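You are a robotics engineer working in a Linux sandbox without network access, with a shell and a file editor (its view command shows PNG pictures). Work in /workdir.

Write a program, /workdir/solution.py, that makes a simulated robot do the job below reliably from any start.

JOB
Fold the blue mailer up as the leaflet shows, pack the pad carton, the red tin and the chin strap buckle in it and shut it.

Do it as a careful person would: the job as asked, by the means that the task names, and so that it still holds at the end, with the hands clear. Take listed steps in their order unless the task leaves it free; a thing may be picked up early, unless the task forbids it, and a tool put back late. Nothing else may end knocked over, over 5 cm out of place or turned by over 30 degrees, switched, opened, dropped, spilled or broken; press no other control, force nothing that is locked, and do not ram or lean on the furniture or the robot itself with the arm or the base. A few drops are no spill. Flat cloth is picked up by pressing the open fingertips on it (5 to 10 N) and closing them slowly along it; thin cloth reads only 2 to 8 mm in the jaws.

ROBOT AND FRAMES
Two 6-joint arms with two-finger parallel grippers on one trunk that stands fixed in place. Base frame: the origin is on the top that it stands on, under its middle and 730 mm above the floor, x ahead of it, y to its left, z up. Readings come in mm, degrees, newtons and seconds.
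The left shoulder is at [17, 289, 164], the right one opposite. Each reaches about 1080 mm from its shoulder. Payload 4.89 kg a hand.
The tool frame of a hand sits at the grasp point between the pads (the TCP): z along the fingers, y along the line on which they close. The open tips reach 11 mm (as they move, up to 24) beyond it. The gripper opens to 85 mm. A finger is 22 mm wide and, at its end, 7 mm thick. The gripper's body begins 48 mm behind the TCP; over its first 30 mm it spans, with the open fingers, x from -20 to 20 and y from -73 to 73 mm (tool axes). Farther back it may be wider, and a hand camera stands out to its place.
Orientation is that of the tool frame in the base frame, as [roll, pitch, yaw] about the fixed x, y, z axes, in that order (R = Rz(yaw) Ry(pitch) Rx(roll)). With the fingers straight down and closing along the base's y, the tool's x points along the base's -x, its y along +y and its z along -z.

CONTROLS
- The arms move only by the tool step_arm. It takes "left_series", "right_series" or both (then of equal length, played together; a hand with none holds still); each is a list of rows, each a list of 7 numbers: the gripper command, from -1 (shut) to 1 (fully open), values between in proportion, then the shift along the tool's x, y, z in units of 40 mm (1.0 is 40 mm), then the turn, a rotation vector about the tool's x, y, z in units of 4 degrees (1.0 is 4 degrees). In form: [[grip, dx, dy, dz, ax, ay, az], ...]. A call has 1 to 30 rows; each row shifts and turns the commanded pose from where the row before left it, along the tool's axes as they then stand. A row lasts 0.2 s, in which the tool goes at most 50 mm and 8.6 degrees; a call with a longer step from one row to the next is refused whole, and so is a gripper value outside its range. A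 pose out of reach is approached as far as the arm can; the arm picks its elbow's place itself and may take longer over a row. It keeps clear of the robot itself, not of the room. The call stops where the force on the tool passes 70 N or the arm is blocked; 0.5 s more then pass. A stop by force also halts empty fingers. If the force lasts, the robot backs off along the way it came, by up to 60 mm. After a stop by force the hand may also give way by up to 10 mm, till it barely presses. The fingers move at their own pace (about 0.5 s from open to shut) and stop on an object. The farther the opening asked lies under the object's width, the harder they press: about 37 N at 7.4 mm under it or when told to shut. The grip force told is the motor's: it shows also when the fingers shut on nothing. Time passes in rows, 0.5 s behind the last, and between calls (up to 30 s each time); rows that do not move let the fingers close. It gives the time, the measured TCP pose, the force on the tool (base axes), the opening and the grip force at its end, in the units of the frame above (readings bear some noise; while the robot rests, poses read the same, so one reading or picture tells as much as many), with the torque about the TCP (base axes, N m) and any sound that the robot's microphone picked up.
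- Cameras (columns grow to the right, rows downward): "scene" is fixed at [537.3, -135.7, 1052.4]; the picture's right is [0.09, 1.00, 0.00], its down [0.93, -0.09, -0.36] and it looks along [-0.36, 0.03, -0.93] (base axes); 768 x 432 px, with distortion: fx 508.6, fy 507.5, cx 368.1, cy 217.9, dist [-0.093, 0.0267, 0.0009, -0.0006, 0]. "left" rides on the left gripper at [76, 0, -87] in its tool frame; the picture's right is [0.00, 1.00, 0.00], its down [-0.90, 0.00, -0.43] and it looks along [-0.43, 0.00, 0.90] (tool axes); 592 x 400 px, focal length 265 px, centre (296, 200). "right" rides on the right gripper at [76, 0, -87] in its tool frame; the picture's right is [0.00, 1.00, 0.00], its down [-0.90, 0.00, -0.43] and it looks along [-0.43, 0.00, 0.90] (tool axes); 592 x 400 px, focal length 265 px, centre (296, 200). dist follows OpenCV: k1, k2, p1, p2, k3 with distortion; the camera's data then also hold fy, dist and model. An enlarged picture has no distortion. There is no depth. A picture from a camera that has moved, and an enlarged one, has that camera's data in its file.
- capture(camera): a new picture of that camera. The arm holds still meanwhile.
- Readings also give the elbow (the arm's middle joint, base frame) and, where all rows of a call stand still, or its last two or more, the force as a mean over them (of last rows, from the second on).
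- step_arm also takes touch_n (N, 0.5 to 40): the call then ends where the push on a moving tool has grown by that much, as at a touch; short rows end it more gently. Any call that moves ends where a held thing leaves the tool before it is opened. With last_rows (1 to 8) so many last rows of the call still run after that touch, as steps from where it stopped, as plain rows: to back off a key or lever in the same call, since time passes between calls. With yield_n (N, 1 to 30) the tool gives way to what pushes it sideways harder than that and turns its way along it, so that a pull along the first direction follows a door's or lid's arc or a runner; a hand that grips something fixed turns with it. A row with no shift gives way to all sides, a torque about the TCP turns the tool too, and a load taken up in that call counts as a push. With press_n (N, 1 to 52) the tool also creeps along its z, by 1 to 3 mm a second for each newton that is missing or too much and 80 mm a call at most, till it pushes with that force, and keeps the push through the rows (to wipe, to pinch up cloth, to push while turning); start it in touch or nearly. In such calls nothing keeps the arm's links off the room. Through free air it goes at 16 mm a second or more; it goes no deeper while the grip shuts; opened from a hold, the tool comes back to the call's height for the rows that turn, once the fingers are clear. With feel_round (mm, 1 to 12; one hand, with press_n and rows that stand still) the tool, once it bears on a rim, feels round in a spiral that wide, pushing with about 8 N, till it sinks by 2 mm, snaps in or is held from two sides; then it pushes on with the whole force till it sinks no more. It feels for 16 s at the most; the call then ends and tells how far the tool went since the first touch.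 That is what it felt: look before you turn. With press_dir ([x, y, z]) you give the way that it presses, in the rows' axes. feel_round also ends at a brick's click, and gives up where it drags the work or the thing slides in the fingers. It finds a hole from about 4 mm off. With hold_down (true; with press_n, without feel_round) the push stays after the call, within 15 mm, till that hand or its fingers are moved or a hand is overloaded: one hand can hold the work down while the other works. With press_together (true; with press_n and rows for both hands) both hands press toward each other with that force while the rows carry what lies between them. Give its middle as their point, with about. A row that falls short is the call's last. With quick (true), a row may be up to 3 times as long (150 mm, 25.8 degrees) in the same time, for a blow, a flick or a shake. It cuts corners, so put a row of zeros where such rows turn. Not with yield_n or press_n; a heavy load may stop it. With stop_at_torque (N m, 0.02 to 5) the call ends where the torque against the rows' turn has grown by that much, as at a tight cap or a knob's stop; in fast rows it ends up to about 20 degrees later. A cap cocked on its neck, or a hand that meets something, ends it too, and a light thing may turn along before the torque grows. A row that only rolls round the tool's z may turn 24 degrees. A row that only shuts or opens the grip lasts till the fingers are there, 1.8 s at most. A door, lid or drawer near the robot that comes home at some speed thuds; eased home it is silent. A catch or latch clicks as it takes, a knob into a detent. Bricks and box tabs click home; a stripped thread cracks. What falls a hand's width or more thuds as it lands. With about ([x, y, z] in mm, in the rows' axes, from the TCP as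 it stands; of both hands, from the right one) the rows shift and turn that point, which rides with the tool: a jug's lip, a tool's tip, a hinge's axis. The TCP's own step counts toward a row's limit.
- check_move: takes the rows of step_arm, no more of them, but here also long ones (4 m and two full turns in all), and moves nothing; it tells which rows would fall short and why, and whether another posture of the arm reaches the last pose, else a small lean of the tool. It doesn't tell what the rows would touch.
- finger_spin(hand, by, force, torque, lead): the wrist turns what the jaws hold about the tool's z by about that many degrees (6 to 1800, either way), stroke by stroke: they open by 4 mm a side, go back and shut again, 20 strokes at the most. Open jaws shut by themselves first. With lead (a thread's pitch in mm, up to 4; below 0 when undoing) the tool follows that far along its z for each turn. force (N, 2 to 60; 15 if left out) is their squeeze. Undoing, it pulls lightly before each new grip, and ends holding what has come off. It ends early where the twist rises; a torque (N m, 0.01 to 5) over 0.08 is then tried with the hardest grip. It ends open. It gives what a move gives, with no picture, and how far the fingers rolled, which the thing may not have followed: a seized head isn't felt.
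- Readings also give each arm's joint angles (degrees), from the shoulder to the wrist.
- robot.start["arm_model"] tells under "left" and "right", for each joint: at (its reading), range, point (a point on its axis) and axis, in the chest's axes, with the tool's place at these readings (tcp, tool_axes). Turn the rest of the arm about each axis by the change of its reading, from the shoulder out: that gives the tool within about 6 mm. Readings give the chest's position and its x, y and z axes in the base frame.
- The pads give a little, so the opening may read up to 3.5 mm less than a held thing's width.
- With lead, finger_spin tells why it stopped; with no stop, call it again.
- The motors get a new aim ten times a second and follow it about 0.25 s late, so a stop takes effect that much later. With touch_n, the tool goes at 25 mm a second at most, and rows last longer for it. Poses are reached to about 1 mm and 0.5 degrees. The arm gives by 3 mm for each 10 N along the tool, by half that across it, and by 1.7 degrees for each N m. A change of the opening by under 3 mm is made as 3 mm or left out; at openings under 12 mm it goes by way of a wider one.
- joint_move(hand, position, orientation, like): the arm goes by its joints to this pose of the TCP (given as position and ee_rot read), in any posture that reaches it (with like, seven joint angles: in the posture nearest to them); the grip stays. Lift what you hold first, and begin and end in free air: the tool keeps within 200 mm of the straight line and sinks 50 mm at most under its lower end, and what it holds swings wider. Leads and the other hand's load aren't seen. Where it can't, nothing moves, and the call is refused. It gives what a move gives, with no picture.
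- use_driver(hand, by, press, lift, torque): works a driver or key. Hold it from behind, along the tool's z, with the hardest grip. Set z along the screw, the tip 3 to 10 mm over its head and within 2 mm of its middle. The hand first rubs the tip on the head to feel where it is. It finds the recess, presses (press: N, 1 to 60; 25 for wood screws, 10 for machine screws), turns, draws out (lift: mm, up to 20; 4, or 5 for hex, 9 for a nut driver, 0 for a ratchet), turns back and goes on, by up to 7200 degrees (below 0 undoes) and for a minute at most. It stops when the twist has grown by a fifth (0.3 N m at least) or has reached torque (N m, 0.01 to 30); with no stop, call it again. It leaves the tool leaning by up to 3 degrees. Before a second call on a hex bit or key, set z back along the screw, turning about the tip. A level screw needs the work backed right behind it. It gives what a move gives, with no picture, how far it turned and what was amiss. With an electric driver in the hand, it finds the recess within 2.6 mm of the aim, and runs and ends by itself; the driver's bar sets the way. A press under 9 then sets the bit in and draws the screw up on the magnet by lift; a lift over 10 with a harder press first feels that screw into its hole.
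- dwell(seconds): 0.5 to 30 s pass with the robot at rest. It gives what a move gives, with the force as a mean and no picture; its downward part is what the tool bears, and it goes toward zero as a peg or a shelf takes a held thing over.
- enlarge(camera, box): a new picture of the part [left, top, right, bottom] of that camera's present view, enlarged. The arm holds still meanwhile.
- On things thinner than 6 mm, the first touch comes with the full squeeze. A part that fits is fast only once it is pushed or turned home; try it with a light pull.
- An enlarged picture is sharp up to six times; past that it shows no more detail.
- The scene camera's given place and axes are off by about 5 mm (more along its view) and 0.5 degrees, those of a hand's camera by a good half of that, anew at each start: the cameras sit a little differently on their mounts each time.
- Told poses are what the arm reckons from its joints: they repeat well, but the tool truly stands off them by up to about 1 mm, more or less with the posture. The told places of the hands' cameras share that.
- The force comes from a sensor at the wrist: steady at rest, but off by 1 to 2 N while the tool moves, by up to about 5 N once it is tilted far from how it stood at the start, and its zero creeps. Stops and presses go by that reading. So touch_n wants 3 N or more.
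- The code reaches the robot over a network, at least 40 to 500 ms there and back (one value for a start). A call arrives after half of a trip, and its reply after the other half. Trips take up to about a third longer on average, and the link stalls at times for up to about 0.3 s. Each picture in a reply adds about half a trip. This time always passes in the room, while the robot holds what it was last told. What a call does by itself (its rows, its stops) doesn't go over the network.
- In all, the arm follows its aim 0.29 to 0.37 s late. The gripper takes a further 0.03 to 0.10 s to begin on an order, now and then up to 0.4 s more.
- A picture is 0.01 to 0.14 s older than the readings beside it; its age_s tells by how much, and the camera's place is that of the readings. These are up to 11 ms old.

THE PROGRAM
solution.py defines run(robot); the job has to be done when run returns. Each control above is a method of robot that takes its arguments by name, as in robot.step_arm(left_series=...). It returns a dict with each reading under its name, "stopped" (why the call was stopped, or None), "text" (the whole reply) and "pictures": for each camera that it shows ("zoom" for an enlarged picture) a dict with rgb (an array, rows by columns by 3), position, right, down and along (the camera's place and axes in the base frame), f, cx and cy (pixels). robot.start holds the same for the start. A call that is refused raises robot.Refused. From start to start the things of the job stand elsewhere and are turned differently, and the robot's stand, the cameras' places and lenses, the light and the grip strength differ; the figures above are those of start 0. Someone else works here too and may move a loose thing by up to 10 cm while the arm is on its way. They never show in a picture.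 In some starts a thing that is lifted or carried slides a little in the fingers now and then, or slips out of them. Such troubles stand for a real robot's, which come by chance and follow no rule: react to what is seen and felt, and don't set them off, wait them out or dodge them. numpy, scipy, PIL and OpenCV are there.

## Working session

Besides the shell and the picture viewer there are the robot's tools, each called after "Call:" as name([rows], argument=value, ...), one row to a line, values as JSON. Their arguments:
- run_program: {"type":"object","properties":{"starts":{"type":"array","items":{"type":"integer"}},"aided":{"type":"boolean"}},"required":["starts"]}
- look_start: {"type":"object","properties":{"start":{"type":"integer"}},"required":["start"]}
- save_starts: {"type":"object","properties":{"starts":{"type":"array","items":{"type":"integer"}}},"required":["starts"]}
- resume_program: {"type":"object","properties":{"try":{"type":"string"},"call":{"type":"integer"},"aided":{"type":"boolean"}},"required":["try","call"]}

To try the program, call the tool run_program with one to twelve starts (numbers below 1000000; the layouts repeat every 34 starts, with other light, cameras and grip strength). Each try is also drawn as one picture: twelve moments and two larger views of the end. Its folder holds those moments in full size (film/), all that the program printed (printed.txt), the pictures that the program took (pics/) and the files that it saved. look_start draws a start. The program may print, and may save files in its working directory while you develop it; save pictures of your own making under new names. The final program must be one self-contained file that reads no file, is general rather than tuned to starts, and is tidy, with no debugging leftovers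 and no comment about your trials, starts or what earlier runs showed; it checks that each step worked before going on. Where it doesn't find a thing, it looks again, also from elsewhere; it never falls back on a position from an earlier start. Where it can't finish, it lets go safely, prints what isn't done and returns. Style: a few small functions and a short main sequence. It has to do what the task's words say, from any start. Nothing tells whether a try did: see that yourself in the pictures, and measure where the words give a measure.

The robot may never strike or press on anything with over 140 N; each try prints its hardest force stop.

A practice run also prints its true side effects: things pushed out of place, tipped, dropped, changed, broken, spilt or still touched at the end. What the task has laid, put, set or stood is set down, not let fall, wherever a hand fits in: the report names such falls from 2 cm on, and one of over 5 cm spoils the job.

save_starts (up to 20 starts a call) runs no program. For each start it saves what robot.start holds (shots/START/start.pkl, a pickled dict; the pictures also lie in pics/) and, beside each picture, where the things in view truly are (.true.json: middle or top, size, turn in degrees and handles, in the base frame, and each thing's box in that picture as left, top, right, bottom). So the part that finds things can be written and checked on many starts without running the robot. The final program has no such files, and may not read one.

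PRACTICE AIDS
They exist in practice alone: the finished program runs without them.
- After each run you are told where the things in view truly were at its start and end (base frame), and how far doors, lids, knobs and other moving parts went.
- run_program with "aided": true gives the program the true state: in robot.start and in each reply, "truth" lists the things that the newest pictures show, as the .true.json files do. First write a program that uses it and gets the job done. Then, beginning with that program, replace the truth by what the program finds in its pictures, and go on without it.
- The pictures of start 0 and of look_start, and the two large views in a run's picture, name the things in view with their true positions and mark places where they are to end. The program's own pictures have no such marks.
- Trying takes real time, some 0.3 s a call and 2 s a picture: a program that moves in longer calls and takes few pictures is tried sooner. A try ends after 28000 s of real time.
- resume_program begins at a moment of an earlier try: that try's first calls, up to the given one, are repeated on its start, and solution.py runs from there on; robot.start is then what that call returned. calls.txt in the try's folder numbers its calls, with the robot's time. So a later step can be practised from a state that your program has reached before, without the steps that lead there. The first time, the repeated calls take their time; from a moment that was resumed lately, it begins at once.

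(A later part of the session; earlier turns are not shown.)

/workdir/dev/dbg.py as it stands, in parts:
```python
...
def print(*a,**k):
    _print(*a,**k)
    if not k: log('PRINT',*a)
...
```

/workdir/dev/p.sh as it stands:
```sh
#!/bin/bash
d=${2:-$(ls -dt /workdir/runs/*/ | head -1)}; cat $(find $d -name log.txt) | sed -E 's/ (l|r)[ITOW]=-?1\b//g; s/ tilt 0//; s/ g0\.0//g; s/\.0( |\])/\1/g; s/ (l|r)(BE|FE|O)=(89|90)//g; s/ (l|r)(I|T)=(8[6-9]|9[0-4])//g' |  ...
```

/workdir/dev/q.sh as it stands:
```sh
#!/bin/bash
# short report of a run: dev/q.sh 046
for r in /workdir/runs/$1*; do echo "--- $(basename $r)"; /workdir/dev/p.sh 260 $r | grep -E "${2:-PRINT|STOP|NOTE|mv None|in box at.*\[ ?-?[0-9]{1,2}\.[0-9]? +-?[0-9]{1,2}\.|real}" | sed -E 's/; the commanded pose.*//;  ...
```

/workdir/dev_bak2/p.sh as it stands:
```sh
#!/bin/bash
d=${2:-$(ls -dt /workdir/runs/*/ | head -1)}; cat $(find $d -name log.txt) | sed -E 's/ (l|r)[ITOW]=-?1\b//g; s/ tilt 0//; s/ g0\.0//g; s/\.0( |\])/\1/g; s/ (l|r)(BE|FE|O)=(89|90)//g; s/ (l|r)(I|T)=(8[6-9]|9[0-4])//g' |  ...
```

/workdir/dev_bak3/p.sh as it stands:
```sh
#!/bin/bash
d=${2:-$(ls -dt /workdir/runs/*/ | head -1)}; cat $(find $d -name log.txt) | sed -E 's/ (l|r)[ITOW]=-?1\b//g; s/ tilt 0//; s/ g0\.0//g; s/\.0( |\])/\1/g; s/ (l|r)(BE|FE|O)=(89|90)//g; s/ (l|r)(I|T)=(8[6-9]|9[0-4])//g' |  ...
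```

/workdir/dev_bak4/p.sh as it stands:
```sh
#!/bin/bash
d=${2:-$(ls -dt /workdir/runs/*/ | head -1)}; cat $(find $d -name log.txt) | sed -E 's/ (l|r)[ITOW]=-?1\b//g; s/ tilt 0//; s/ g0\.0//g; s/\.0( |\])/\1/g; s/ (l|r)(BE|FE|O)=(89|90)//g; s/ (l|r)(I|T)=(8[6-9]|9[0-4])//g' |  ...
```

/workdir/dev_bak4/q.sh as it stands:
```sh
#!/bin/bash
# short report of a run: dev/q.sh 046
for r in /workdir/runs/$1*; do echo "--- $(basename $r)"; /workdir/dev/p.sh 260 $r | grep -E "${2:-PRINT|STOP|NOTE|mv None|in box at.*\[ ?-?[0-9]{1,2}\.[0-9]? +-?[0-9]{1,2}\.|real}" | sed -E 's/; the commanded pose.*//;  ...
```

Call:
run_program(starts=[4,23,9,33,22,24,68,70,73,74], aided=true)

```text
start 4: the program ran to its end; ended at 907 s after 381 calls; force stops 0; side effects: none; picture: runs/052_start4/film.png
truly, at the start (base frame, mm): blue mailer middle [232.0, 57.0, 2.0], turned 78.0 degrees; pad carton middle [59.0, -234.0, 9.0], turned -86.0 degrees; blue mailer inside top [228.0, 58.0, 3.0], turned 78.0 degrees; red tin middle [330.0, 318.0, 9.0], turned 106.0 degrees; chin strap buckle middle [129.0, 293.0, 8.0], turned -42.0 degrees; vice screw bar middle [430.0, 478.0, 216.0], turned to -0.0 degrees (shut 0.0, open 200.0); vice jaw middle [430.0, 552.0, 240.0], slid to -0.0 (shut 0.0, open 80.0); blue mailer right inner wall middle [272.0, 247.0, 2.0], turned to 0.0 degrees (shut 90.0, open 0.0); blue mailer right wall top middle [265.0, 214.0, 2.0], turned to 0.0 degrees (shut 90.0, open 0.0); blue mailer front wall middle [318.0, 39.0, 2.0], turned to 0.0 degrees (shut 90.0, open 0.0); blue mailer right outer wall middle [258.0, 179.0, 2.0], turned to -0.0 degrees (shut 90.0, open 0.0); blue mailer right front ear middle [340.0, 152.0, 2.0], turned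 to -0.0 degrees (shut 90.0, open 0.0); blue mailer left front ear middle [293.0, -73.0, 2.0], turned to -0.0 degrees (shut 90.0, open 0.0); blue mailer right back ear middle [171.0, 187.0, 2.0], turned to 0.0 degrees (shut 90.0, open 0.0); blue mailer right lid wing middle [82.0, 196.0, 2.0], turned to 0.0 degrees (shut 90.0, open 0.0); blue mailer left outer wall middle [206.0, -65.0, 2.0], turned to -0.0 degrees (shut 90.0, open 0.0)
truly, at the end (base frame, mm): blue mailer middle [307.0, -50.0, 2.0], turned -76.0 degrees; pad carton middle [319.0, -99.0, 12.0], turned 19.0 degrees; blue mailer inside top [311.0, -49.0, 3.0], turned -76.0 degrees; red tin middle [314.0, 10.0, 12.0], turned 59.0 degrees; chin strap buckle middle [298.0, -41.0, 11.0], turned -165.0 degrees; vice screw bar middle [430.0, 478.0, 216.0], turned to -0.0 degrees (shut 0.0, open 200.0); vice jaw middle [430.0, 552.0, 240.0], slid to -0.0 (shut 0.0, open 80.0); blue mailer right wall top middle [330.0, -138.0, 65.0], turned to 89.9 degrees (shut 90.0, open 0.0); blue mailer right outer wall middle [330.0, -141.0, 33.0], turned to 89.6 degrees (shut 90.0, open 0.0); blue mailer right lid wing middle [329.0, -129.0, 39.0], turned to 91.3 degrees (shut 90.0, open 0.0); blue mailer right inner wall middle [329.0, -134.0, 34.0], turned to 89.4 degrees (shut 90.0, open 0.0); blue mailer right front ear middle [299.0, -146.0, 32.0], turned to 89.5 degrees (shut 90.0, open 0.0); blue mailer lid middle [308.0, -50.0, 62.0], turned to 91.4 degrees (shut 90.0, open 0.0); blue mailer back wall middle [362.0, -37.0, 33.0], turned to 90.9 degrees (shut 90.0, open 0.0); blue mailer left wall top middle [285.0, 37.0, 65.0], turned to 85.6 degrees (shut 90.0, open 0.0); blue mailer tuck flap middle [255.0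, -64.0, 32.0], turned to 88.1 degrees (shut 90.0, open 0.0)
truly, parts that move: vice screw bar turns from 0 (shut) to 200 (open) degrees: -0 at the start, -0 to -0 on the way, -0 at the end; vice jaw slides from 0 (shut) to 80 (open) mm: -0 at the start, -0 to -0 on the way, -0 at the end; blue mailer right inner wall turns from 90 (shut) to 0 (open) degrees: 0 at the start, 0 to 104.9 on the way, 89.4 at the end; blue mailer right wall top turns from 90 (shut) to 0 (open) degrees: 0 at the start, 0 to 99.5 on the way, 89.9 at the end; blue mailer front wall turns from 90 (shut) to 0 (open) degrees: 0 at the start, 0 to 146.9 on the way, 89.4 at the end; blue mailer right outer wall turns from 90 (shut) to 0 (open) degrees: -0 at the start, -0 to 90.4 on the way, 89.6 at the end; blue mailer right front ear turns from 90 (shut) to 0 (open) degrees: -0 at the start, -27.9 to 145.8 on the way, 89.5 at the end; blue mailer left front ear turns from 90 (shut) to 0 (open) degrees: -0 at the start, -27.9 to 143.9 on the way, 89.5 at the end
The mailer is folded, packed and shut.

start 23: the program ran to its end; ended at 945 s after 404 calls; force stops 0; side effects: none; picture: runs/052_start23/film.png
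truly, at the start (base frame, mm): blue mailer middle [224.0, -164.0, 2.0], turned 70.0 degrees; pad carton middle [318.0, -388.0, 9.0], turned -154.0 degrees; blue mailer inside top [220.0, -163.0, 3.0], turned 70.0 degrees; red tin middle [186.0, 114.0, 9.0], turned -8.0 degrees; chin strap buckle middle [305.0, 251.0, 8.0], turned 45.0 degrees; vice screw bar middle [430.0, 428.0, 216.0], turned to -0.0 degrees (shut 0.0, open 200.0); blue mailer left front ear middle [267.0, -301.0, 2.0], turned to -0.0 degrees (shut 90.0, open 0.0); blue mailer right front ear middle [344.0, -85.0, 2.0], turned to -0.0 degrees (shut 90.0, open 0.0); blue mailer right inner wall middle [289.0, 19.0, 2.0], turned to 0.0 degrees (shut 90.0, open 0.0); blue mailer right wall top middle [278.0, -13.0, 2.0], turned to 0.0 degrees (shut 90.0, open 0.0); blue mailer front wall middle [307.0, -193.0, 2.0], turned to 0.0 degrees (shut 90.0, open 0.0); blue mailer right outer wall middle [266.0, -46.0, 2.0], turned to -0.0 degrees (shut 90.0, open 0.0)
truly, at the end (base frame, mm): blue mailer middle [308.0, -52.0, 2.0], turned -76.0 degrees; pad carton middle [317.0, -102.0, 12.0], turned 16.0 degrees; blue mailer inside top [312.0, -51.0, 3.0], turned -76.0 degrees; red tin middle [316.0, 8.0, 12.0], turned 180.0 degrees; chin strap buckle middle [297.0, -44.0, 11.0], turned -165.0 degrees; vice screw bar middle [430.0, 428.0, 216.0], turned to -0.0 degrees (shut 0.0, open 200.0); vice jaw middle [430.0, 502.0, 240.0], slid to -0.0 (shut 0.0, open 80.0); blue mailer right wall top middle [329.0, -140.0, 65.0], turned to 90.2 degrees (shut 90.0, open 0.0); blue mailer right outer wall middle [330.0, -143.0, 33.0], turned to 89.6 degrees (shut 90.0, open 0.0); blue mailer right lid wing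 middle [329.0, -131.0, 39.0], turned to 90.9 degrees (shut 90.0, open 0.0); blue mailer right inner wall middle [329.0, -136.0, 34.0], turned to 89.1 degrees (shut 90.0, open 0.0); blue mailer right front ear middle [299.0, -147.0, 32.0], turned to 89.5 degrees (shut 90.0, open 0.0); blue mailer lid middle [308.0, -52.0, 62.0], turned to 91.4 degrees (shut 90.0, open 0.0); blue mailer back wall middle [362.0, -39.0, 33.0], turned to 90.9 degrees (shut 90.0, open 0.0); blue mailer left wall top middle [286.0, 35.0, 65.0], turned to 86.7 degrees (shut 90.0, open 0.0); blue mailer tuck flap middle [256.0, -65.0, 32.0], turned to 88.1 degrees (shut 90.0, open 0.0)
truly, parts that move: vice screw bar turns from 0 (shut) to 200 (open) degrees: -0 at the start, -0 to -0 on the way, -0 at the end; blue mailer left front ear turns from 90 (shut) to 0 (open) degrees: -0 at the start, -27.6 to 144.2 on the way, 89.5 at the end; blue mailer right front ear turns from 90 (shut) to 0 (open) degrees: -0 at the start, -27.6 to 144.5 on the way, 89.5 at the end; blue mailer right inner wall turns from 90 (shut) to 0 (open) degrees: 0 at the start, 0 to 108.7 on the way, 89.1 at the end; blue mailer right wall top turns from 90 (shut) to 0 (open) degrees: 0 at the start, 0 to 99.4 on the way, 90.2 at the end; blue mailer front wall turns from 90 (shut) to 0 (open) degrees: 0 at the start, 0 to 146.4 on the way, 89.3 at the end; blue mailer right outer wall turns from 90 (shut) to 0 (open) degrees: -0 at the start, -0 to 90.4 on the way, 89.6 at the end; vice jaw slides from 0 (shut) to 80 (open) mm: -0 at the start, -0 to -0 on the way, -0 at the end
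The mailer is folded, packed and shut.

start 9: the program ran to its end; ended at 921 s after 383 calls; force stops 0; side effects: none; picture: runs/052_start9/film.png
truly, at the start (base frame, mm): blue mailer middle [260.0, -99.0, 2.0], turned 120.0 degrees; pad carton middle [329.0, -392.0, 9.0], turned 114.0 degrees; blue mailer inside top [256.0, -101.0, 3.0], turned 120.0 degrees; red tin middle [286.0, 184.0, 9.0], turned 63.0 degrees; chin strap buckle middle [66.0, 164.0, 8.0], turned -171.0 degrees; blue mailer front wall middle [336.0, -56.0, 2.0], turned to 0.0 degrees (shut 90.0, open 0.0); blue mailer right front ear middle [278.0, 44.0, 2.0], turned to -0.0 degrees (shut 90.0, open 0.0); blue mailer left inner wall middle [356.0, -268.0, 2.0], turned to 0.0 degrees (shut 90.0, open 0.0); blue mailer left front ear middle [392.0, -156.0, 2.0], turned to -0.0 degrees (shut 90.0, open 0.0)
truly, at the end (base frame, mm): blue mailer middle [311.0, -51.0, 2.0], turned -76.0 degrees; pad carton middle [326.0, -101.0, 12.0], turned 17.0 degrees; blue mailer inside top [315.0, -50.0, 3.0], turned -76.0 degrees; red tin middle [320.0, 8.0, 12.0], turned -90.0 degrees; chin strap buckle middle [301.0, -42.0, 11.0], turned -165.0 degrees; blue mailer right wall top middle [333.0, -138.0, 64.0], turned to 92.1 degrees (shut 90.0, open 0.0); blue mailer right outer wall middle [334.0, -142.0, 33.0], turned to 89.6 degrees (shut 90.0, open 0.0); blue mailer right lid wing middle [332.0, -130.0, 39.0], turned to 90.9 degrees (shut 90.0, open 0.0); blue mailer right inner wall middle [332.0, -135.0, 33.0], turned to 87.3 degrees (shut 90.0, open 0.0); blue mailer right front ear middle [302.0, -146.0, 32.0], turned to 89.5 degrees (shut 90.0, open 0.0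); blue mailer lid middle [312.0, -51.0, 62.0], turned to 91.4 degrees (shut 90.0, open 0.0); blue mailer left wall top middle [290.0, 37.0, 65.0], turned to 86.9 degrees (shut 90.0, open 0.0); blue mailer back wall middle [366.0, -37.0, 33.0], turned to 90.9 degrees (shut 90.0, open 0.0); blue mailer tuck flap middle [259.0, -64.0, 32.0], turned to 88.1 degrees (shut 90.0, open 0.0); blue mailer front wall middle [256.0, -64.0, 33.0], turned to 89.2 degrees (shut 90.0, open 0.0); blue mailer left outer wall middle [289.0, 40.0, 33.0], turned to 89.6 degrees (shut 90.0, open 0.0)
truly, parts that move: blue mailer front wall turns from 90 (shut) to 0 (open) degrees: 0 at the start, 0 to 143.9 on the way, 89.2 at the end; blue mailer right front ear turns from 90 (shut) to 0 (open) degrees: -0 at the start, -20.6 to 143.7 on the way, 89.5 at the end; blue mailer left inner wall turns from 90 (shut) to 0 (open) degrees: 0 at the start, 0 to 109.3 on the way, 92.4 at the end; blue mailer left front ear turns from 90 (shut) to 0 (open) degrees: -0 at the start, -20.6 to 145.2 on the way, 89.5 at the end; blue mailer left wall top turns from 90 (shut) to 0 (open) degrees: 0 at the start, -0.7 to 90.6 on the way, 86.9 at the end; blue mailer left outer wall turns from 90 (shut) to 0 (open) degrees: -0 at the start, -0 to 91 on the way, 89.6 at the end; blue mailer left back ear turns from 90 (shut) to 0 (open) degrees: 0 at the start, -27.5 to 143.3 on the way, 89.5 at the end; blue mailer right inner wall turns from 90 (shut) to 0 (open) degrees: 0 at the start, 0 to 99.2 on the way, 87.3 at the end
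The mailer is folded, packed and shut.

start 33: the program ran to its end; ended at 1019 s after 435 calls; force stops 0; side effects: none; picture: runs/052_start33/film.png
truly, at the start (base frame, mm): blue mailer middle [207.0, -77.0, 2.0], turned 126.0 degrees; pad carton middle [264.0, -371.0, 9.0], turned -43.0 degrees; blue mailer inside top [204.0, -80.0, 3.0], turned 126.0 degrees; red tin middle [204.0, 171.0, 9.0], turned -177.0 degrees; chin strap buckle middle [200.0, 266.0, 8.0], turned 75.0 degrees; vice screw bar middle [430.0, 428.0, 216.0], turned to -0.0 degrees (shut 0.0, open 200.0); blue mailer left inner wall middle [321.0, -234.0, 2.0], turned to 0.0 degrees (shut 90.0, open 0.0); blue mailer left wall top middle [301.0, -207.0, 2.0], turned to 0.0 degrees (shut 90.0, open 0.0); blue mailer left front ear middle [345.0, -120.0, 2.0], turned to -0.0 degrees (shut 90.0, open 0.0); blue mailer left outer wall middle [281.0, -179.0, 2.0], turned to -0.0 degrees (shut 90.0, open 0.0); vice jaw middle [430.0, 503.0, 240.0], slid to -0.0 (shut 0.0, open 80.0); blue mailer front wall middle [278.0, -26.0, 2.0], turned to 0.0 degrees (shut 90.0, open 0.0); blue mailer left back ear middle [204.0, -221.0, 2.0], turned to 0.0 degrees (shut 90.0, open 0.0); blue mailer right front ear middle [210.0, 67.0, 2.0], turned to -0.0 degrees (shut 90.0, open 0.0)
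truly, at the end (base frame, mm): blue mailer middle [311.0, -50.0, 2.0], turned -76.0 degrees; pad carton middle [322.0, -102.0, 12.0], turned -164.0 degrees; blue mailer inside top [315.0, -49.0, 3.0], turned -76.0 degrees; red tin middle [320.0, 9.0, 12.0], turned 26.0 degrees; chin strap buckle middle [300.0, -42.0, 11.0], turned -166.0 degrees; vice screw bar middle [430.0, 428.0, 216.0], turned to -0.0 degrees (shut 0.0, open 200.0); vice jaw middle [430.0, 503.0, 240.0], slid to -0.0 (shut 0.0, open 80.0); blue mailer right wall top middle [332.0, -138.0, 65.0], turned to 88.7 degrees (shut 90.0, open 0.0); blue mailer right outer wall middle [333.0, -141.0, 33.0], turned to 89.6 degrees (shut 90.0, open 0.0); blue mailer right lid wing middle [331.0, -129.0, 39.0], turned to 90.9 degrees (shut 90.0, open 0.0); blue mailer right inner wall middle [331.0, -134.0, 34.0], turned to 90.7 degrees (shut 90.0, open 0.0); blue mailer right front ear middle [301.0, -145.0, 32.0], turned to 89.5 degrees (shut 90.0, open 0.0); blue mailer lid middle [311.0, -50.0, 62.0], turned to 91.4 degrees (shut 90.0, open 0.0); blue mailer left wall top middle [289.0, 37.0, 65.0], turned to 87.4 degrees (shut 90.0, open 0.0); blue mailer back wall middle [365.0, -37.0, 33.0], turned to 90.9 degrees (shut 90.0, open 0.0); blue mailer tuck flap middle [258.0, -63.0, 32.0], turned to 88.1 degrees (shut 90.0, open 0.0)
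truly, parts that move: vice screw bar turns from 0 (shut) to 200 (open) degrees: -0 at the start, -0 to -0 on the way, -0 at the end; blue mailer left inner wall turns from 90 (shut) to 0 (open) degrees: 0 at the start, 0 to 110.1 on the way, 91.9 at the end; blue mailer left wall top turns from 90 (shut) to 0 (open) degrees: 0 at the start, -0.8 to 92.1 on the way, 87.4 at the end; blue mailer left front ear turns from 90 (shut) to 0 (open) degrees: -0 at the start, -24.1 to 144.7 on the way, 89.5 at the end; blue mailer left outer wall turns from 90 (shut) to 0 (open) degrees: -0 at the start, -0 to 91 on the way, 89.6 at the end; vice jaw slides from 0 (shut) to 80 (open) mm: -0 at the start, -0 to -0 on the way, -0 at the end; blue mailer front wall turns from 90 (shut) to 0 (open) degrees: 0 at the start, 0 to 145.2 on the way, 89.3 at the end; blue mailer left back ear turns from 90 (shut) to 0 (open) degrees: 0 at the start, -27.9 to 143.1 on the way, 89.5 at the end
The mailer is folded, packed and shut.

start 22: the program ran to its end; ended at 1028 s after 450 calls; force stops 0; side effects: none; picture: runs/052_start22/film.png
truly, at the start (base frame, mm): blue mailer middle [198.0, -20.0, 2.0], turned 117.0 degrees; pad carton middle [247.0, -378.0, 9.0], turned -39.0 degrees; blue mailer inside top [194.0, -22.0, 3.0], turned 117.0 degrees; red tin middle [230.0, 256.0, 9.0], turned 10.0 degrees; chin strap buckle middle [132.0, 266.0, 8.0], turned -173.0 degrees; blue mailer left front ear middle [328.0, -82.0, 2.0], turned to -0.0 degrees (shut 90.0, open 0.0); vice screw bar middle [380.0, 528.0, 216.0], turned to -0.0 degrees (shut 0.0, open 200.0); blue mailer left inner wall middle [287.0, -193.0, 2.0], turned to 0.0 degrees (shut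 90.0, open 0.0); blue mailer left wall top middle [272.0, -162.0, 2.0], turned to 0.0 degrees (shut 90.0, open 0.0); blue mailer left outer wall middle [255.0, -131.0, 2.0], turned to -0.0 degrees (shut 90.0, open 0.0); blue mailer front wall middle [276.0, 20.0, 2.0], turned to 0.0 degrees (shut 90.0, open 0.0)
truly, at the end (base frame, mm): blue mailer middle [262.0, -50.0, 2.0], turned -76.0 degrees; pad carton middle [271.0, -104.0, 12.0], turned 13.0 degrees; blue mailer inside top [266.0, -50.0, 3.0], turned -76.0 degrees; red tin middle [270.0, 7.0, 12.0], turned -179.0 degrees; chin strap buckle middle [251.0, -43.0, 11.0], turned 15.0 degrees; blue mailer right wall top middle [284.0, -138.0, 65.0], turned to 89.4 degrees (shut 90.0, open 0.0); blue mailer right outer wall middle [285.0, -141.0, 33.0], turned to 89.6 degrees (shut 90.0, open 0.0); blue mailer right lid wing middle [283.0, -130.0, 39.0], turned to 90.8 degrees (shut 90.0, open 0.0); blue mailer right inner wall middle [283.0, -134.0, 34.0], turned to 89.9 degrees (shut 90.0, open 0.0); blue mailer right front ear middle [253.0, -146.0, 32.0], turned to 89.5 degrees (shut 90.0, open 0.0); blue mailer lid middle [263.0, -50.0, 62.0], turned to 91.4 degrees (shut 90.0, open 0.0); blue mailer back wall middle [317.0, -37.0, 33.0], turned to 90.9 degrees (shut 90.0, open 0.0); blue mailer left wall top middle [241.0, 37.0, 65.0], turned to 88.0 degrees (shut 90.0, open 0.0); blue mailer tuck flap middle [210.0, -63.0, 32.0], turned to 88.1 degrees (shut 90.0, open 0.0); blue mailer front wall middle [207.0, -64.0, 33.0], turned to 89.4 degrees (shut 90.0, open 0.0); blue mailer left outer wall middle [240.0, 40.0, 33.0], turned to 89.6 degrees (shut 90.0, open 0.0)
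truly, parts that move: blue mailer left front ear turns from 90 (shut) to 0 (open) degrees: -0 at the start, -24.6 to 145.1 on the way, 89.5 at the end; vice screw bar turns from 0 (shut) to 200 (open) degrees: -0 at the start, -0 to -0 on the way, -0 at the end; blue mailer left inner wall turns from 90 (shut) to 0 (open) degrees: 0 at the start, 0 to 109.6 on the way, 91.4 at the end; blue mailer left wall top turns from 90 (shut) to 0 (open) degrees: 0 at the start, -0.8 to 96.5 on the way, 88 at the end; blue mailer left outer wall turns from 90 (shut) to 0 (open) degrees: -0 at the start, -0.1 to 91.2 on the way, 89.6 at the end; blue mailer front wall turns from 90 (shut) to 0 (open) degrees: 0 at the start, 0 to 145.4 on the way, 89.4 at the end; blue mailer right front ear turns from 90 (shut) to 0 (open) degrees: -0 at the start, -24.6 to 144.9 on the way, 89.5 at the end; blue mailer right outer wall turns from 90 (shut) to 0 (open) degrees: -0 at the start, -0 to 90.4 on the way, 89.6 at the end
The mailer is folded, packed and shut.

start 24: the program ran to its end; ended at 1031 s after 427 calls; force stops 0; side effects: none; picture: runs/052_start24/film.png
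truly, at the start (base frame, mm): blue mailer middle [262.0, -208.0, 2.0], turned 51.0 degrees; pad carton middle [286.0, -461.0, 9.0], turned 51.0 degrees; blue mailer inside top [259.0, -206.0, 3.0], turned 51.0 degrees; red tin middle [290.0, 193.0, 9.0], turned -86.0 degrees; chin strap buckle middle [234.0, 94.0, 8.0], turned -95.0 degrees; blue mailer right inner wall middle [385.0, -58.0, 2.0], turned to 0.0 degrees (shut 90.0, open 0.0); blue mailer right wall top middle [363.0, -84.0, 2.0], turned to 0.0 degrees (shut 90.0, open 0.0); blue mailer right outer wall middle [341.0, -111.0, 2.0], turned to -0.0 degrees (shut 90.0, open 0.0); blue mailer right front ear middle [402.0, -174.0, 2.0], turned to -0.0 degrees (shut 90.0, open 0.0); blue mailer right back ear middle [268.0, -65.0, 2.0], turned to 0.0 degrees (shut 90.0, open 0.0); blue mailer right lid wing middle [193.0, -16.0, 2.0], turned to 0.0 degrees (shut 90.0, open 0.0); blue mailer front wall middle [330.0, -264.0, 2.0], turned to 0.0 degrees (shut 90.0, open 0.0); blue mailer back wall middle [194.0, -153.0, 2.0], turned to -0.0 degrees (shut 90.0, open 0.0); blue mailer left front ear middle [257.0, -352.0, 2.0], turned to -0.0 degrees (shut 90.0, open 0.0); blue mailer lid middle [127.0, -98.0, 2.0], turned to -0.0 degrees (shut 90.0, open 0.0)
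truly, at the end (base frame, mm): blue mailer middle [309.0, -51.0, 2.0], turned -76.0 degrees; pad carton middle [320.0, -101.0, 12.0], turned -161.0 degrees; blue mailer inside top [313.0, -50.0, 3.0], turned -76.0 degrees; red tin middle [317.0, 8.0, 12.0], turned 114.0 degrees; chin strap buckle middle [299.0, -42.0, 11.0], turned -166.0 degrees; vice screw bar middle [430.0, 378.0, 216.0], turned to -0.0 degrees (shut 0.0, open 200.0); vice jaw middle [430.0, 453.0, 240.0], slid to -0.0 (shut 0.0, open 80.0); blue mailer right wall top middle [331.0, -139.0, 64.0], turned to 92.8 degrees (shut 90.0, open 0.0); blue mailer right outer wall middle [332.0, -142.0, 33.0], turned to 89.6 degrees (shut 90.0, open 0.0); blue mailer right lid wing middle [330.0, -130.0, 39.0], turned to 90.8 degrees (shut 90.0, open 0.0); blue mailer right inner wall middle [330.0, -135.0, 33.0], turned to 86.5 degrees (shut 90.0, open 0.0); blue mailer right front ear middle [300.0, -146.0, 32.0], turned to 89.5 degrees (shut 90.0, open 0.0); blue mailer lid middle [310.0, -51.0, 62.0], turned to 91.4 degrees (shut 90.0, open 0.0); blue mailer back wall middle [363.0, -38.0, 33.0], turned to 90.9 degrees (shut 90.0, open 0.0); blue mailer left wall top middle [287.0, 36.0, 65.0], turned to 88.7 degrees (shut 90.0, open 0.0); blue mailer tuck flap middle [257.0, -64.0, 32.0], turned to 88.1 degrees (shut 90.0, open 0.0)
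truly, parts that move: blue mailer right inner wall turns from 90 (shut) to 0 (open) degrees: 0 at the start, 0 to 108.2 on the way, 86.5 at the end; blue mailer right wall top turns from 90 (shut) to 0 (open) degrees: 0 at the start, 0 to 99.4 on the way, 92.8 at the end; blue mailer right outer wall turns from 90 (shut) to 0 (open) degrees: -0 at the start, -0 to 90.4 on the way, 89.6 at the end; blue mailer right front ear turns from 90 (shut) to 0 (open) degrees: -0 at the start, -27.9 to 146 on the way, 89.5 at the end; blue mailer right back ear turns from 90 (shut) to 0 (open) degrees: 0 at the start, -27.9 to 143.2 on the way, 89.5 at the end; blue mailer right lid wing turns from 90 (shut) to 0 (open) degrees: 0 at the start, 0 to 155.8 on the way, 90.8 at the end; blue mailer front wall turns from 90 (shut) to 0 (open) degrees: 0 at the start, 0 to 146.9 on the way, 89.3 at the end; blue mailer back wall turns from 90 (shut) to 0 (open) degrees: -0 at the start, -0 to 148.4 on the way, 90.9 at the end
The mailer is folded, packed and shut.

start 68: the program ran to its end; ended at 967 s after 412 calls; force stops 0; side effects: none; picture: runs/052_start68/film.png
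truly, at the start (base frame, mm): blue mailer middle [175.0, -87.0, 2.0], turned 60.0 degrees; pad carton middle [214.0, -429.0, 9.0], turned 128.0 degrees; blue mailer inside top [171.0, -85.0, 3.0], turned 60.0 degrees; red tin middle [255.0, 253.0, 9.0], turned 139.0 degrees; chin strap buckle middle [161.0, 295.0, 8.0], turned -29.0 degrees; vice screw bar middle [380.0, 428.0, 216.0], turned to -0.0 degrees (shut 0.0, open 200.0); blue mailer right front ear middle [307.0, -31.0, 2.0], turned to -0.0 degrees (shut 90.0, open 0.0)
truly, at the end (base frame, mm): blue mailer middle [264.0, -52.0, 2.0], turned -76.0 degrees; pad carton middle [272.0, -105.0, 12.0], turned -167.0 degrees; blue mailer inside top [268.0, -51.0, 3.0], turned -76.0 degrees; red tin middle [272.0, 7.0, 12.0], turned -53.0 degrees; chin strap buckle middle [253.0, -42.0, 11.0], turned -165.0 degrees; blue mailer right wall top middle [286.0, -139.0, 65.0], turned to 89.9 degrees (shut 90.0, open 0.0); blue mailer right outer wall middle [287.0, -142.0, 33.0], turned to 89.6 degrees (shut 90.0, open 0.0); blue mailer right lid wing middle [285.0, -130.0, 39.0], turned to 91.7 degrees (shut 90.0, open 0.0); blue mailer right inner wall middle [285.0, -135.0, 34.0], turned to 89.5 degrees (shut 90.0, open 0.0); blue mailer right front ear middle [255.0, -147.0, 32.0], turned to 89.5 degrees (shut 90.0, open 0.0); blue mailer lid middle [265.0, -52.0, 62.0], turned to 91.4 degrees (shut 90.0, open 0.0); blue mailer back wall middle [319.0, -38.0, 33.0], turned to 90.9 degrees (shut 90.0, open 0.0); blue mailer left wall top middle [242.0, 36.0, 65.0], turned to 86.8 degrees (shut 90.0, open 0.0); blue mailer tuck flap middle [212.0, -65.0, 32.0], turned to 88.1 degrees (shut 90.0, open 0.0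); blue mailer front wall middle [209.0, -66.0, 33.0], turned to 89.3 degrees (shut 90.0, open 0.0); blue mailer left outer wall middle [241.0, 39.0, 33.0], turned to 89.6 degrees (shut 90.0, open 0.0)
truly, parts that move: vice screw bar turns from 0 (shut) to 200 (open) degrees: -0 at the start, -0 to -0 on the way, -0 at the end; blue mailer right front ear turns from 90 (shut) to 0 (open) degrees: -0 at the start, -27.9 to 145.4 on the way, 89.5 at the end; blue mailer right outer wall turns from 90 (shut) to 0 (open) degrees: -0 at the start, -0 to 90.4 on the way, 89.6 at the end; blue mailer right back ear turns from 90 (shut) to 0 (open) degrees: 0 at the start, -28.9 to 142.1 on the way, 89.5 at the end; blue mailer right lid wing turns from 90 (shut) to 0 (open) degrees: 0 at the start, 0 to 158.1 on the way, 91.7 at the end; blue mailer back wall turns from 90 (shut) to 0 (open) degrees: -0 at the start, -0 to 148.7 on the way, 90.9 at the end; blue mailer front wall turns from 90 (shut) to 0 (open) degrees: 0 at the start, 0 to 147 on the way, 89.3 at the end; blue mailer lid turns from 90 (shut) to 0 (open) degrees: -0 at the start, -2 to 91.5 on the way, 91.4 at the end
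The mailer is folded, packed and shut.

start 70: the program ran to its end; ended at 949 s after 398 calls; force stops 0; side effects: none; picture: runs/052_start70/film.png
truly, at the start (base frame, mm): blue mailer middle [228.0, -16.0, 2.0], turned 87.0 degrees; pad carton middle [262.0, -329.0, 9.0], turned -100.0 degrees; blue mailer inside top [224.0, -16.0, 3.0], turned 87.0 degrees; red tin middle [214.0, 319.0, 9.0], turned 8.0 degrees; vice jaw middle [430.0, 552.0, 240.0], slid to -0.0 (shut 0.0, open 80.0); vice screw bar middle [430.0, 478.0, 216.0], turned to -0.0 degrees (shut 0.0, open 200.0); blue mailer left front ear middle [309.0, -135.0, 2.0], turned to -0.0 degrees (shut 90.0, open 0.0); masking tape middle [665.0, 838.0, 183.0], turned -90.0 degrees; blue mailer front wall middle [315.0, -20.0, 2.0], turned to 0.0 degrees (shut 90.0, open 0.0); sanding block middle [760.0, 678.0, 185.0], turned -6.0 degrees; blue mailer left outer wall middle [222.0, -141.0, 2.0], turned to -0.0 degrees (shut 90.0, open 0.0); blue mailer left wall top middle [221.0, -176.0, 2.0], turned to 0.0 degrees (shut 90.0, open 0.0); blue mailer left inner wall middle [219.0, -210.0, 2.0], turned to 0.0 degrees (shut 90.0, open 0.0); blue mailer right front ear middle [319.0, 95.0, 2.0], turned to -0.0 degrees (shut 90.0, open 0.0)
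truly, at the end (base frame, mm): blue mailer middle [311.0, -51.0, 2.0], turned -76.0 degrees; pad carton middle [324.0, -99.0, 12.0], turned 18.0 degrees; blue mailer inside top [315.0, -50.0, 3.0], turned -76.0 degrees; red tin middle [320.0, 10.0, 12.0], turned -122.0 degrees; chin strap buckle middle [299.0, -43.0, 11.0], turned -165.0 degrees; vice screw bar middle [430.0, 478.0, 216.0], turned to -0.0 degrees (shut 0.0, open 200.0); vice jaw middle [430.0, 552.0, 240.0], slid to -0.0 (shut 0.0, open 80.0); blue mailer right wall top middle [333.0, -138.0, 65.0], turned to 88.5 degrees (shut 90.0, open 0.0); blue mailer right outer wall middle [333.0, -141.0, 33.0], turned to 89.6 degrees (shut 90.0, open 0.0); blue mailer right lid wing middle [332.0, -130.0, 39.0], turned to 90.3 degrees (shut 90.0, open 0.0); blue mailer right inner wall middle [332.0, -135.0, 34.0], turned to 90.9 degrees (shut 90.0, open 0.0); blue mailer right front ear middle [302.0, -146.0, 32.0], turned to 89.5 degrees (shut 90.0, open 0.0); blue mailer lid middle [312.0, -50.0, 62.0], turned to 91.4 degrees (shut 90.0, open 0.0); blue mailer back wall middle [366.0, -37.0, 33.0], turned to 90.9 degrees (shut 90.0, open 0.0); blue mailer left wall top middle [290.0, 37.0, 65.0], turned to 84.9 degrees (shut 90.0, open 0.0); blue mailer tuck flap middle [259.0, -63.0, 32.0], turned to 88.1 degrees (shut 90.0, open 0.0)
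truly, parts that move: vice jaw slides from 0 (shut) to 80 (open) mm: -0 at the start, -0 to -0 on the way, -0 at the end; vice screw bar turns from 0 (shut) to 200 (open) degrees: -0 at the start, -0 to -0 on the way, -0 at the end; blue mailer left front ear turns from 90 (shut) to 0 (open) degrees: -0 at the start, -26 to 144.6 on the way, 89.5 at the end; blue mailer front wall turns from 90 (shut) to 0 (open) degrees: 0 at the start, 0 to 145.8 on the way, 89.4 at the end; blue mailer left outer wall turns from 90 (shut) to 0 (open) degrees: -0 at the start, -0 to 91.1 on the way, 89.6 at the end; blue mailer left wall top turns from 90 (shut) to 0 (open) degrees: 0 at the start, -0.7 to 90.4 on the way, 84.9 at the end; blue mailer left inner wall turns from 90 (shut) to 0 (open) degrees: 0 at the start, 0 to 110.2 on the way, 94.4 at the end; blue mailer right front ear turns from 90 (shut) to 0 (open) degrees: -0 at the start, -26 to 146.4 on the way, 89.5 at the end
The mailer is folded, packed and shut.

start 73: the program ran to its end; ended at 1142 s after 486 calls; force stops 0; side effects: none; picture: runs/052_start73/film.png
truly, at the start (base frame, mm): blue mailer middle [225.0, 10.0, 2.0], turned 103.0 degrees; pad carton middle [142.0, -269.0, 9.0], turned 165.0 degrees; blue mailer inside top [221.0, 9.0, 3.0], turned 103.0 degrees; red tin middle [64.0, 159.0, 9.0], turned 12.0 degrees; chin strap buckle middle [267.0, 283.0, 8.0], turned -141.0 degrees; vice screw bar middle [380.0, 528.0, 216.0], turned to -0.0 degrees (shut 0.0, open 200.0); vice jaw middle [380.0, 602.0, 240.0], slid to -0.0 (shut 0.0, open 80.0); blue mailer left front ear middle [336.0, -82.0, 2.0], turned to -0.0 degrees (shut 90.0, open 0.0); sanding block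 middle [710.0, 728.0, 185.0], turned -6.0 degrees; blue mailer front wall middle [311.0, 30.0, 2.0], turned to 0.0 degrees (shut 90.0, open 0.0); blue mailer left wall top middle [261.0, -146.0, 2.0], turned to 0.0 degrees (shut 90.0, open 0.0); blue mailer left inner wall middle [269.0, -179.0, 2.0], turned to 0.0 degrees (shut 90.0, open 0.0); blue mailer left outer wall middle [253.0, -112.0, 2.0], turned to -0.0 degrees (shut 90.0, open 0.0)
truly, at the end (base frame, mm): blue mailer middle [262.0, -51.0, 2.0], turned -76.0 degrees; pad carton middle [279.0, -100.0, 12.0], turned 20.0 degrees; blue mailer inside top [266.0, -50.0, 3.0], turned -76.0 degrees; red tin middle [272.0, 8.0, 12.0], turned -160.0 degrees; chin strap buckle middle [248.0, -44.0, 11.0], turned 15.0 degrees; blue mailer right wall top middle [283.0, -139.0, 65.0], turned to 87.8 degrees (shut 90.0, open 0.0); vice jaw middle [380.0, 602.0, 240.0], slid to -0.0 (shut 0.0, open 80.0); blue mailer right outer wall middle [284.0, -142.0, 33.0], turned to 89.6 degrees (shut 90.0, open 0.0); blue mailer right lid wing middle [282.0, -130.0, 39.0], turned to 90.9 degrees (shut 90.0, open 0.0); blue mailer right inner wall middle [283.0, -135.0, 34.0], turned to 91.5 degrees (shut 90.0, open 0.0); blue mailer right front ear middle [253.0, -146.0, 32.0], turned to 89.5 degrees (shut 90.0, open 0.0); blue mailer lid middle [262.0, -51.0, 62.0], turned to 91.4 degrees (shut 90.0, open 0.0); blue mailer back wall middle [316.0, -38.0, 33.0], turned to 91.0 degrees (shut 90.0, open 0.0); blue mailer left wall top middle [240.0, 37.0, 65.0], turned to 85.7 degrees (shut 90.0, open 0.0); blue mailer tuck flap middle [210.0, -64.0, 32.0], turned to 88.2 degrees (shut 90.0, open 0.0); blue mailer front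 wall middle [207.0, -65.0, 33.0], turned to 89.3 degrees (shut 90.0, open 0.0)
truly, parts that move: vice screw bar turns from 0 (shut) to 200 (open) degrees: -0 at the start, -0 to -0 on the way, -0 at the end; vice jaw slides from 0 (shut) to 80 (open) mm: -0 at the start, -0 to -0 on the way, -0 at the end; blue mailer left front ear turns from 90 (shut) to 0 (open) degrees: -0 at the start, -26 to 144.4 on the way, 89.5 at the end; blue mailer front wall turns from 90 (shut) to 0 (open) degrees: 0 at the start, 0 to 145.8 on the way, 89.3 at the end; blue mailer left wall top turns from 90 (shut) to 0 (open) degrees: 0 at the start, -0.7 to 92.1 on the way, 85.7 at the end; blue mailer left inner wall turns from 90 (shut) to 0 (open) degrees: 0 at the start, 0 to 109.4 on the way, 93.6 at the end; blue mailer left outer wall turns from 90 (shut) to 0 (open) degrees: -0 at the start, -0.1 to 91 on the way, 89.6 at the end; blue mailer right front ear turns from 90 (shut) to 0 (open) degrees: -0 at the start, -26 to 144 on the way, 89.5 at the end
The mailer is folded, packed and shut.

start 74: the program ran to its end; ended at 1024 s after 429 calls; force stops 0; side effects: none; picture: runs/052_start74/film.png
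truly, at the start (base frame, mm): blue mailer middle [264.0, 57.0, 2.0], turned 92.0 degrees; pad carton middle [83.0, -261.0, 9.0], turned 36.0 degrees; blue mailer inside top [260.0, 57.0, 3.0], turned 92.0 degrees; red tin middle [129.0, 285.0, 9.0], turned 4.0 degrees; chin strap buckle middle [63.0, 272.0, 8.0], turned -91.0 degrees; vice jaw middle [380.0, 602.0, 240.0], slid to -0.0 (shut 0.0, open 80.0); vice screw bar middle [380.0, 528.0, 216.0], turned to -0.0 degrees (shut 0.0, open 200.0); sanding block middle [710.0, 728.0, 185.0], turned -6.0 degrees; blue mailer left front ear middle [354.0, -55.0, 2.0], turned to -0.0 degrees (shut 90.0, open 0.0); masking tape middle [615.0, 888.0, 183.0], turned -90.0 degrees; blue mailer front wall middle [352.0, 60.0, 2.0], turned to -0.0 degrees (shut 90.0, open 0.0); left finishing bench drawer middle [671.0, 796.0, 48.0], slid to 0.0 (shut 0.0, open 415.0); blue mailer left outer wall middle [268.0, -68.0, 2.0], turned to -0.0 degrees (shut 90.0, open 0.0); blue mailer left wall top middle [269.0, -102.0, 2.0], turned to 0.0 degrees (shut 90.0, open 0.0); blue mailer right front ear middle [347.0, 175.0, 2.0], turned to -0.0 degrees (shut 90.0, open 0.0); blue mailer left inner wall middle [270.0, -137.0, 2.0], turned to 0.0 degrees (shut 90.0, open 0.0)
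truly, at the end (base frame, mm): blue mailer middle [259.0, -51.0, 2.0], turned -76.0 degrees; pad carton middle [276.0, -100.0, 12.0], turned -160.0 degrees; blue mailer inside top [263.0, -50.0, 3.0], turned -76.0 degrees; red tin middle [268.0, 9.0, 12.0], turned 166.0 degrees; chin strap buckle middle [249.0, -41.0, 11.0], turned -164.0 degrees; vice screw bar middle [380.0, 528.0, 216.0], turned to -0.0 degrees (shut 0.0, open 200.0); blue mailer right wall top middle [281.0, -138.0, 65.0], turned to 88.9 degrees (shut 90.0, open 0.0); vice jaw middle [380.0, 602.0, 240.0], slid to -0.0 (shut 0.0, open 80.0); blue mailer right outer wall middle [282.0, -141.0, 33.0], turned to 89.6 degrees (shut 90.0, open 0.0); blue mailer right lid wing middle [280.0, -130.0, 39.0], turned to 90.4 degrees (shut 90.0, open 0.0); blue mailer right inner wall middle [280.0, -134.0, 34.0], turned to 90.4 degrees (shut 90.0, open 0.0); blue mailer right front ear middle [250.0, -146.0, 32.0], turned to 89.5 degrees (shut 90.0, open 0.0); blue mailer lid middle [260.0, -50.0, 62.0], turned to 91.4 degrees (shut 90.0, open 0.0); blue mailer back wall middle [314.0, -37.0, 33.0], turned to 90.9 degrees (shut 90.0, open 0.0); blue mailer left wall top middle [238.0, 37.0, 65.0], turned to 84.9 degrees (shut 90.0, open 0.0); blue mailer tuck flap middle [207.0, -63.0, 32.0], turned to 88.1 degrees (shut 90.0, open 0.0)
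truly, parts that move: vice jaw slides from 0 (shut) to 80 (open) mm: -0 at the start, -0 to -0 on the way, -0 at the end; vice screw bar turns from 0 (shut) to 200 (open) degrees: -0 at the start, -0 to -0 on the way, -0 at the end; blue mailer left front ear turns from 90 (shut) to 0 (open) degrees: -0 at the start, -25.9 to 144.6 on the way, 89.5 at the end; blue mailer front wall turns from 90 (shut) to 0 (open) degrees: -0 at the start, -0 to 145.8 on the way, 89.4 at the end; left finishing bench drawer slides from 0 (shut) to 415 (open) mm: 0 at the start, 0 to 0 on the way, 0 at the end; blue mailer left outer wall turns from 90 (shut) to 0 (open) degrees: -0 at the start, -0.1 to 91.1 on the way, 89.6 at the end; blue mailer left wall top turns from 90 (shut) to 0 (open) degrees: 0 at the start, -0.7 to 89.2 on the way, 84.9 at the end; blue mailer right front ear turns from 90 (shut) to 0 (open) degrees: -0 at the start, -25.9 to 143.5 on the way, 89.5 at the end
The mailer is folded, packed and shut.
```

```bash
cd /workdir; cp -r dev dev_bak5; dev/q.sh 052 "PRINT|STOP|NOTE|mv None|real|MOVED.*(tilt|xx)" 150
```

```text
--- 052_start22
  STOP 178 stopped in row 6 (left hand): the held thing left the tool
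  STOP 306 stopped in row 13 (left hand): the held thing left the tool
PRINT The mailer is folded, packed and shut.
real 997.3146452903748 1028.1
--- 052_start23
  STOP 227 stopped in row 4 (right hand): the held thing left the tool
PRINT The mailer is folded, packed and shut.
real 986.3534579277039 945.3
--- 052_start24
PRINT The mailer is folded, packed and shut.
real 979.884672164917 1030.6
--- 052_start33
  STOP 178 stopped in row 5 (left hand): the held thing left the tool
  STOP 212 stopped in row 4 (right hand): the held thing left the tool
PRINT The mailer is folded, packed and shut.
real 980.3696310520172 1019.0
--- 052_start4
PRINT The mailer is folded, packed and shut.
real 954.8290214538574 907.0
--- 052_start68
PRINT The mailer is folded, packed and shut.
real 963.1161172389984 967.1
--- 052_start70
PRINT The mailer is folded, packed and shut.
real 995.5934820175171 949.5
--- 052_start73
  STOP 194 stopped in row 5 (left hand): the held thing left the tool
  STOP 228 stopped in row 4 (right hand): the held thing left the tool
PRINT The mailer is folded, packed and shut.
real 1114.486893415451 1142.0
--- 052_start74
  STOP 211 stopped in row 5 (right hand): the held thing left the tool
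PRINT The mailer is folded, packed and shut.
real 1045.3817694187164 1024.0
--- 052_start9
PRINT The mailer is folded, packed and shut.
real 930.2817349433899 921.3
```

View /workdir/runs/052_start70/film.png

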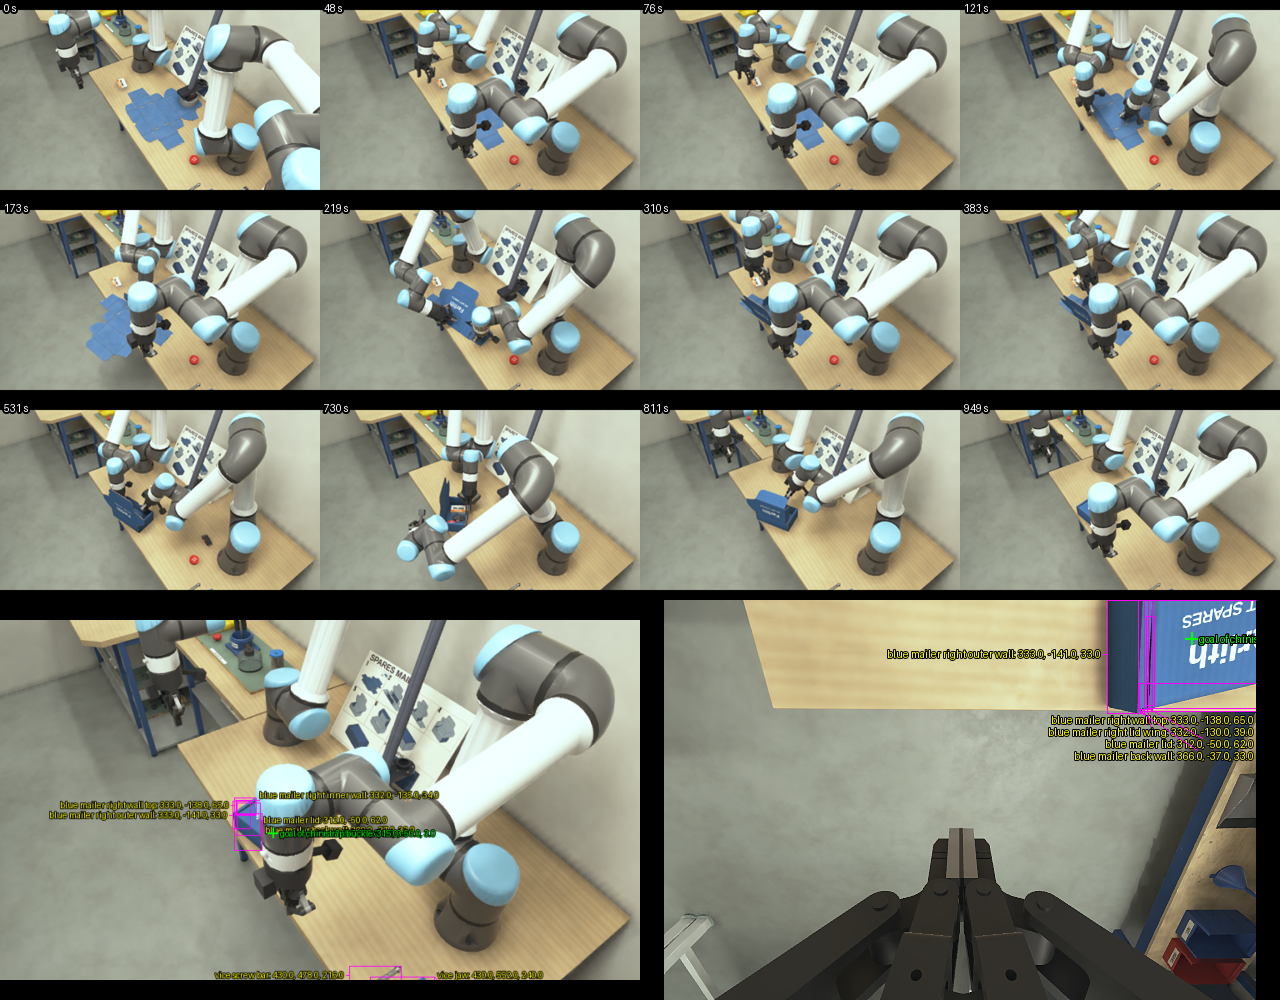

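```bash
cd /workdir; ls; ls tmp | head -80; ls runs | head -30 | tr '\n' ' '
```

```text
__pycache__
dev
dev_bak1
dev_bak2
dev_bak3
dev_bak4
dev_bak5
pics
runs
shots
solution.py
start0
tmp
a.png
b.png
c1.py
cr.txt
edge.py
g1.py
g2.py
g3.py
g4.py
g5.py
g6.py
g7.py
g8.py
g9.py
geo.py
gl.py
inbox.pkl
k.py
log.txt
m0.png
m1.png
m2.png
mont.py
o.txt
o1.txt
o2.txt
rect.py
s1.py
s2.py
top.py
v1.py
v2.py
v3.py
v4.py
v5.py
v6.py
v7.py
v8.py
w1.py
w2.py
w3.py
w4.py
w5.py
w6.py
w7.py
002_start1 004_start20 004_start28 005_start28 006_start28 007_start28 008_start28 009_start28 010_start28 011_start28 012_start28 013_start0 014_start0 015_start0 016_start0 017_start0 018_start0 019_start0 020_start0 021_start0 022_start0 023_start0 024_start0 025_start0 026_start0 027_start0 028_start0 029_start0 030_start0 031_start0 
```

```bash
cd /workdir; ls pics runs/002_start1 runs/002_start1/pics runs/004_start20/pics | head -50
```

```text
pics:

runs/002_start1:
pics

runs/002_start1/pics:
000_left.json
000_left.png
000_right.json
000_right.png
000_scene.json
000_scene.png

runs/004_start20/pics:
000_left.json
000_left.png
000_right.json
000_right.png
000_scene.json
000_scene.png
001_zoom.json
001_zoom.png
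002_zoom.json
002_zoom.png
003_zoom.json
003_zoom.png
004_zoom.json
004_zoom.png
005_zoom.json
005_zoom.png
006_zoom.json
006_zoom.png
```

```bash
cd /workdir; python3 - <<'E'
import cv2,glob,numpy as np
fs=sorted(glob.glob('runs/004_start2*/pics/00[1-6]_zoom.png'))
ims=[cv2.resize(cv2.imread(f),(384,216)) for f in fs]
print(fs)
while len(ims)%3: ims.append(ims[0]*0)
cv2.imwrite('tmp/a.png',np.vstack([np.hstack(ims[i:i+3]) for i in range(0,len(ims),3)]))
E
```

```text
['runs/004_start20/pics/001_zoom.png', 'runs/004_start20/pics/002_zoom.png', 'runs/004_start20/pics/003_zoom.png', 'runs/004_start20/pics/004_zoom.png', 'runs/004_start20/pics/005_zoom.png', 'runs/004_start20/pics/006_zoom.png', 'runs/004_start28/pics/001_zoom.png', 'runs/004_start28/pics/002_zoom.png', 'runs/004_start28/pics/003_zoom.png', 'runs/004_start28/pics/004_zoom.png', 'runs/004_start28/pics/005_zoom.png', 'runs/004_start28/pics/006_zoom.png']
```

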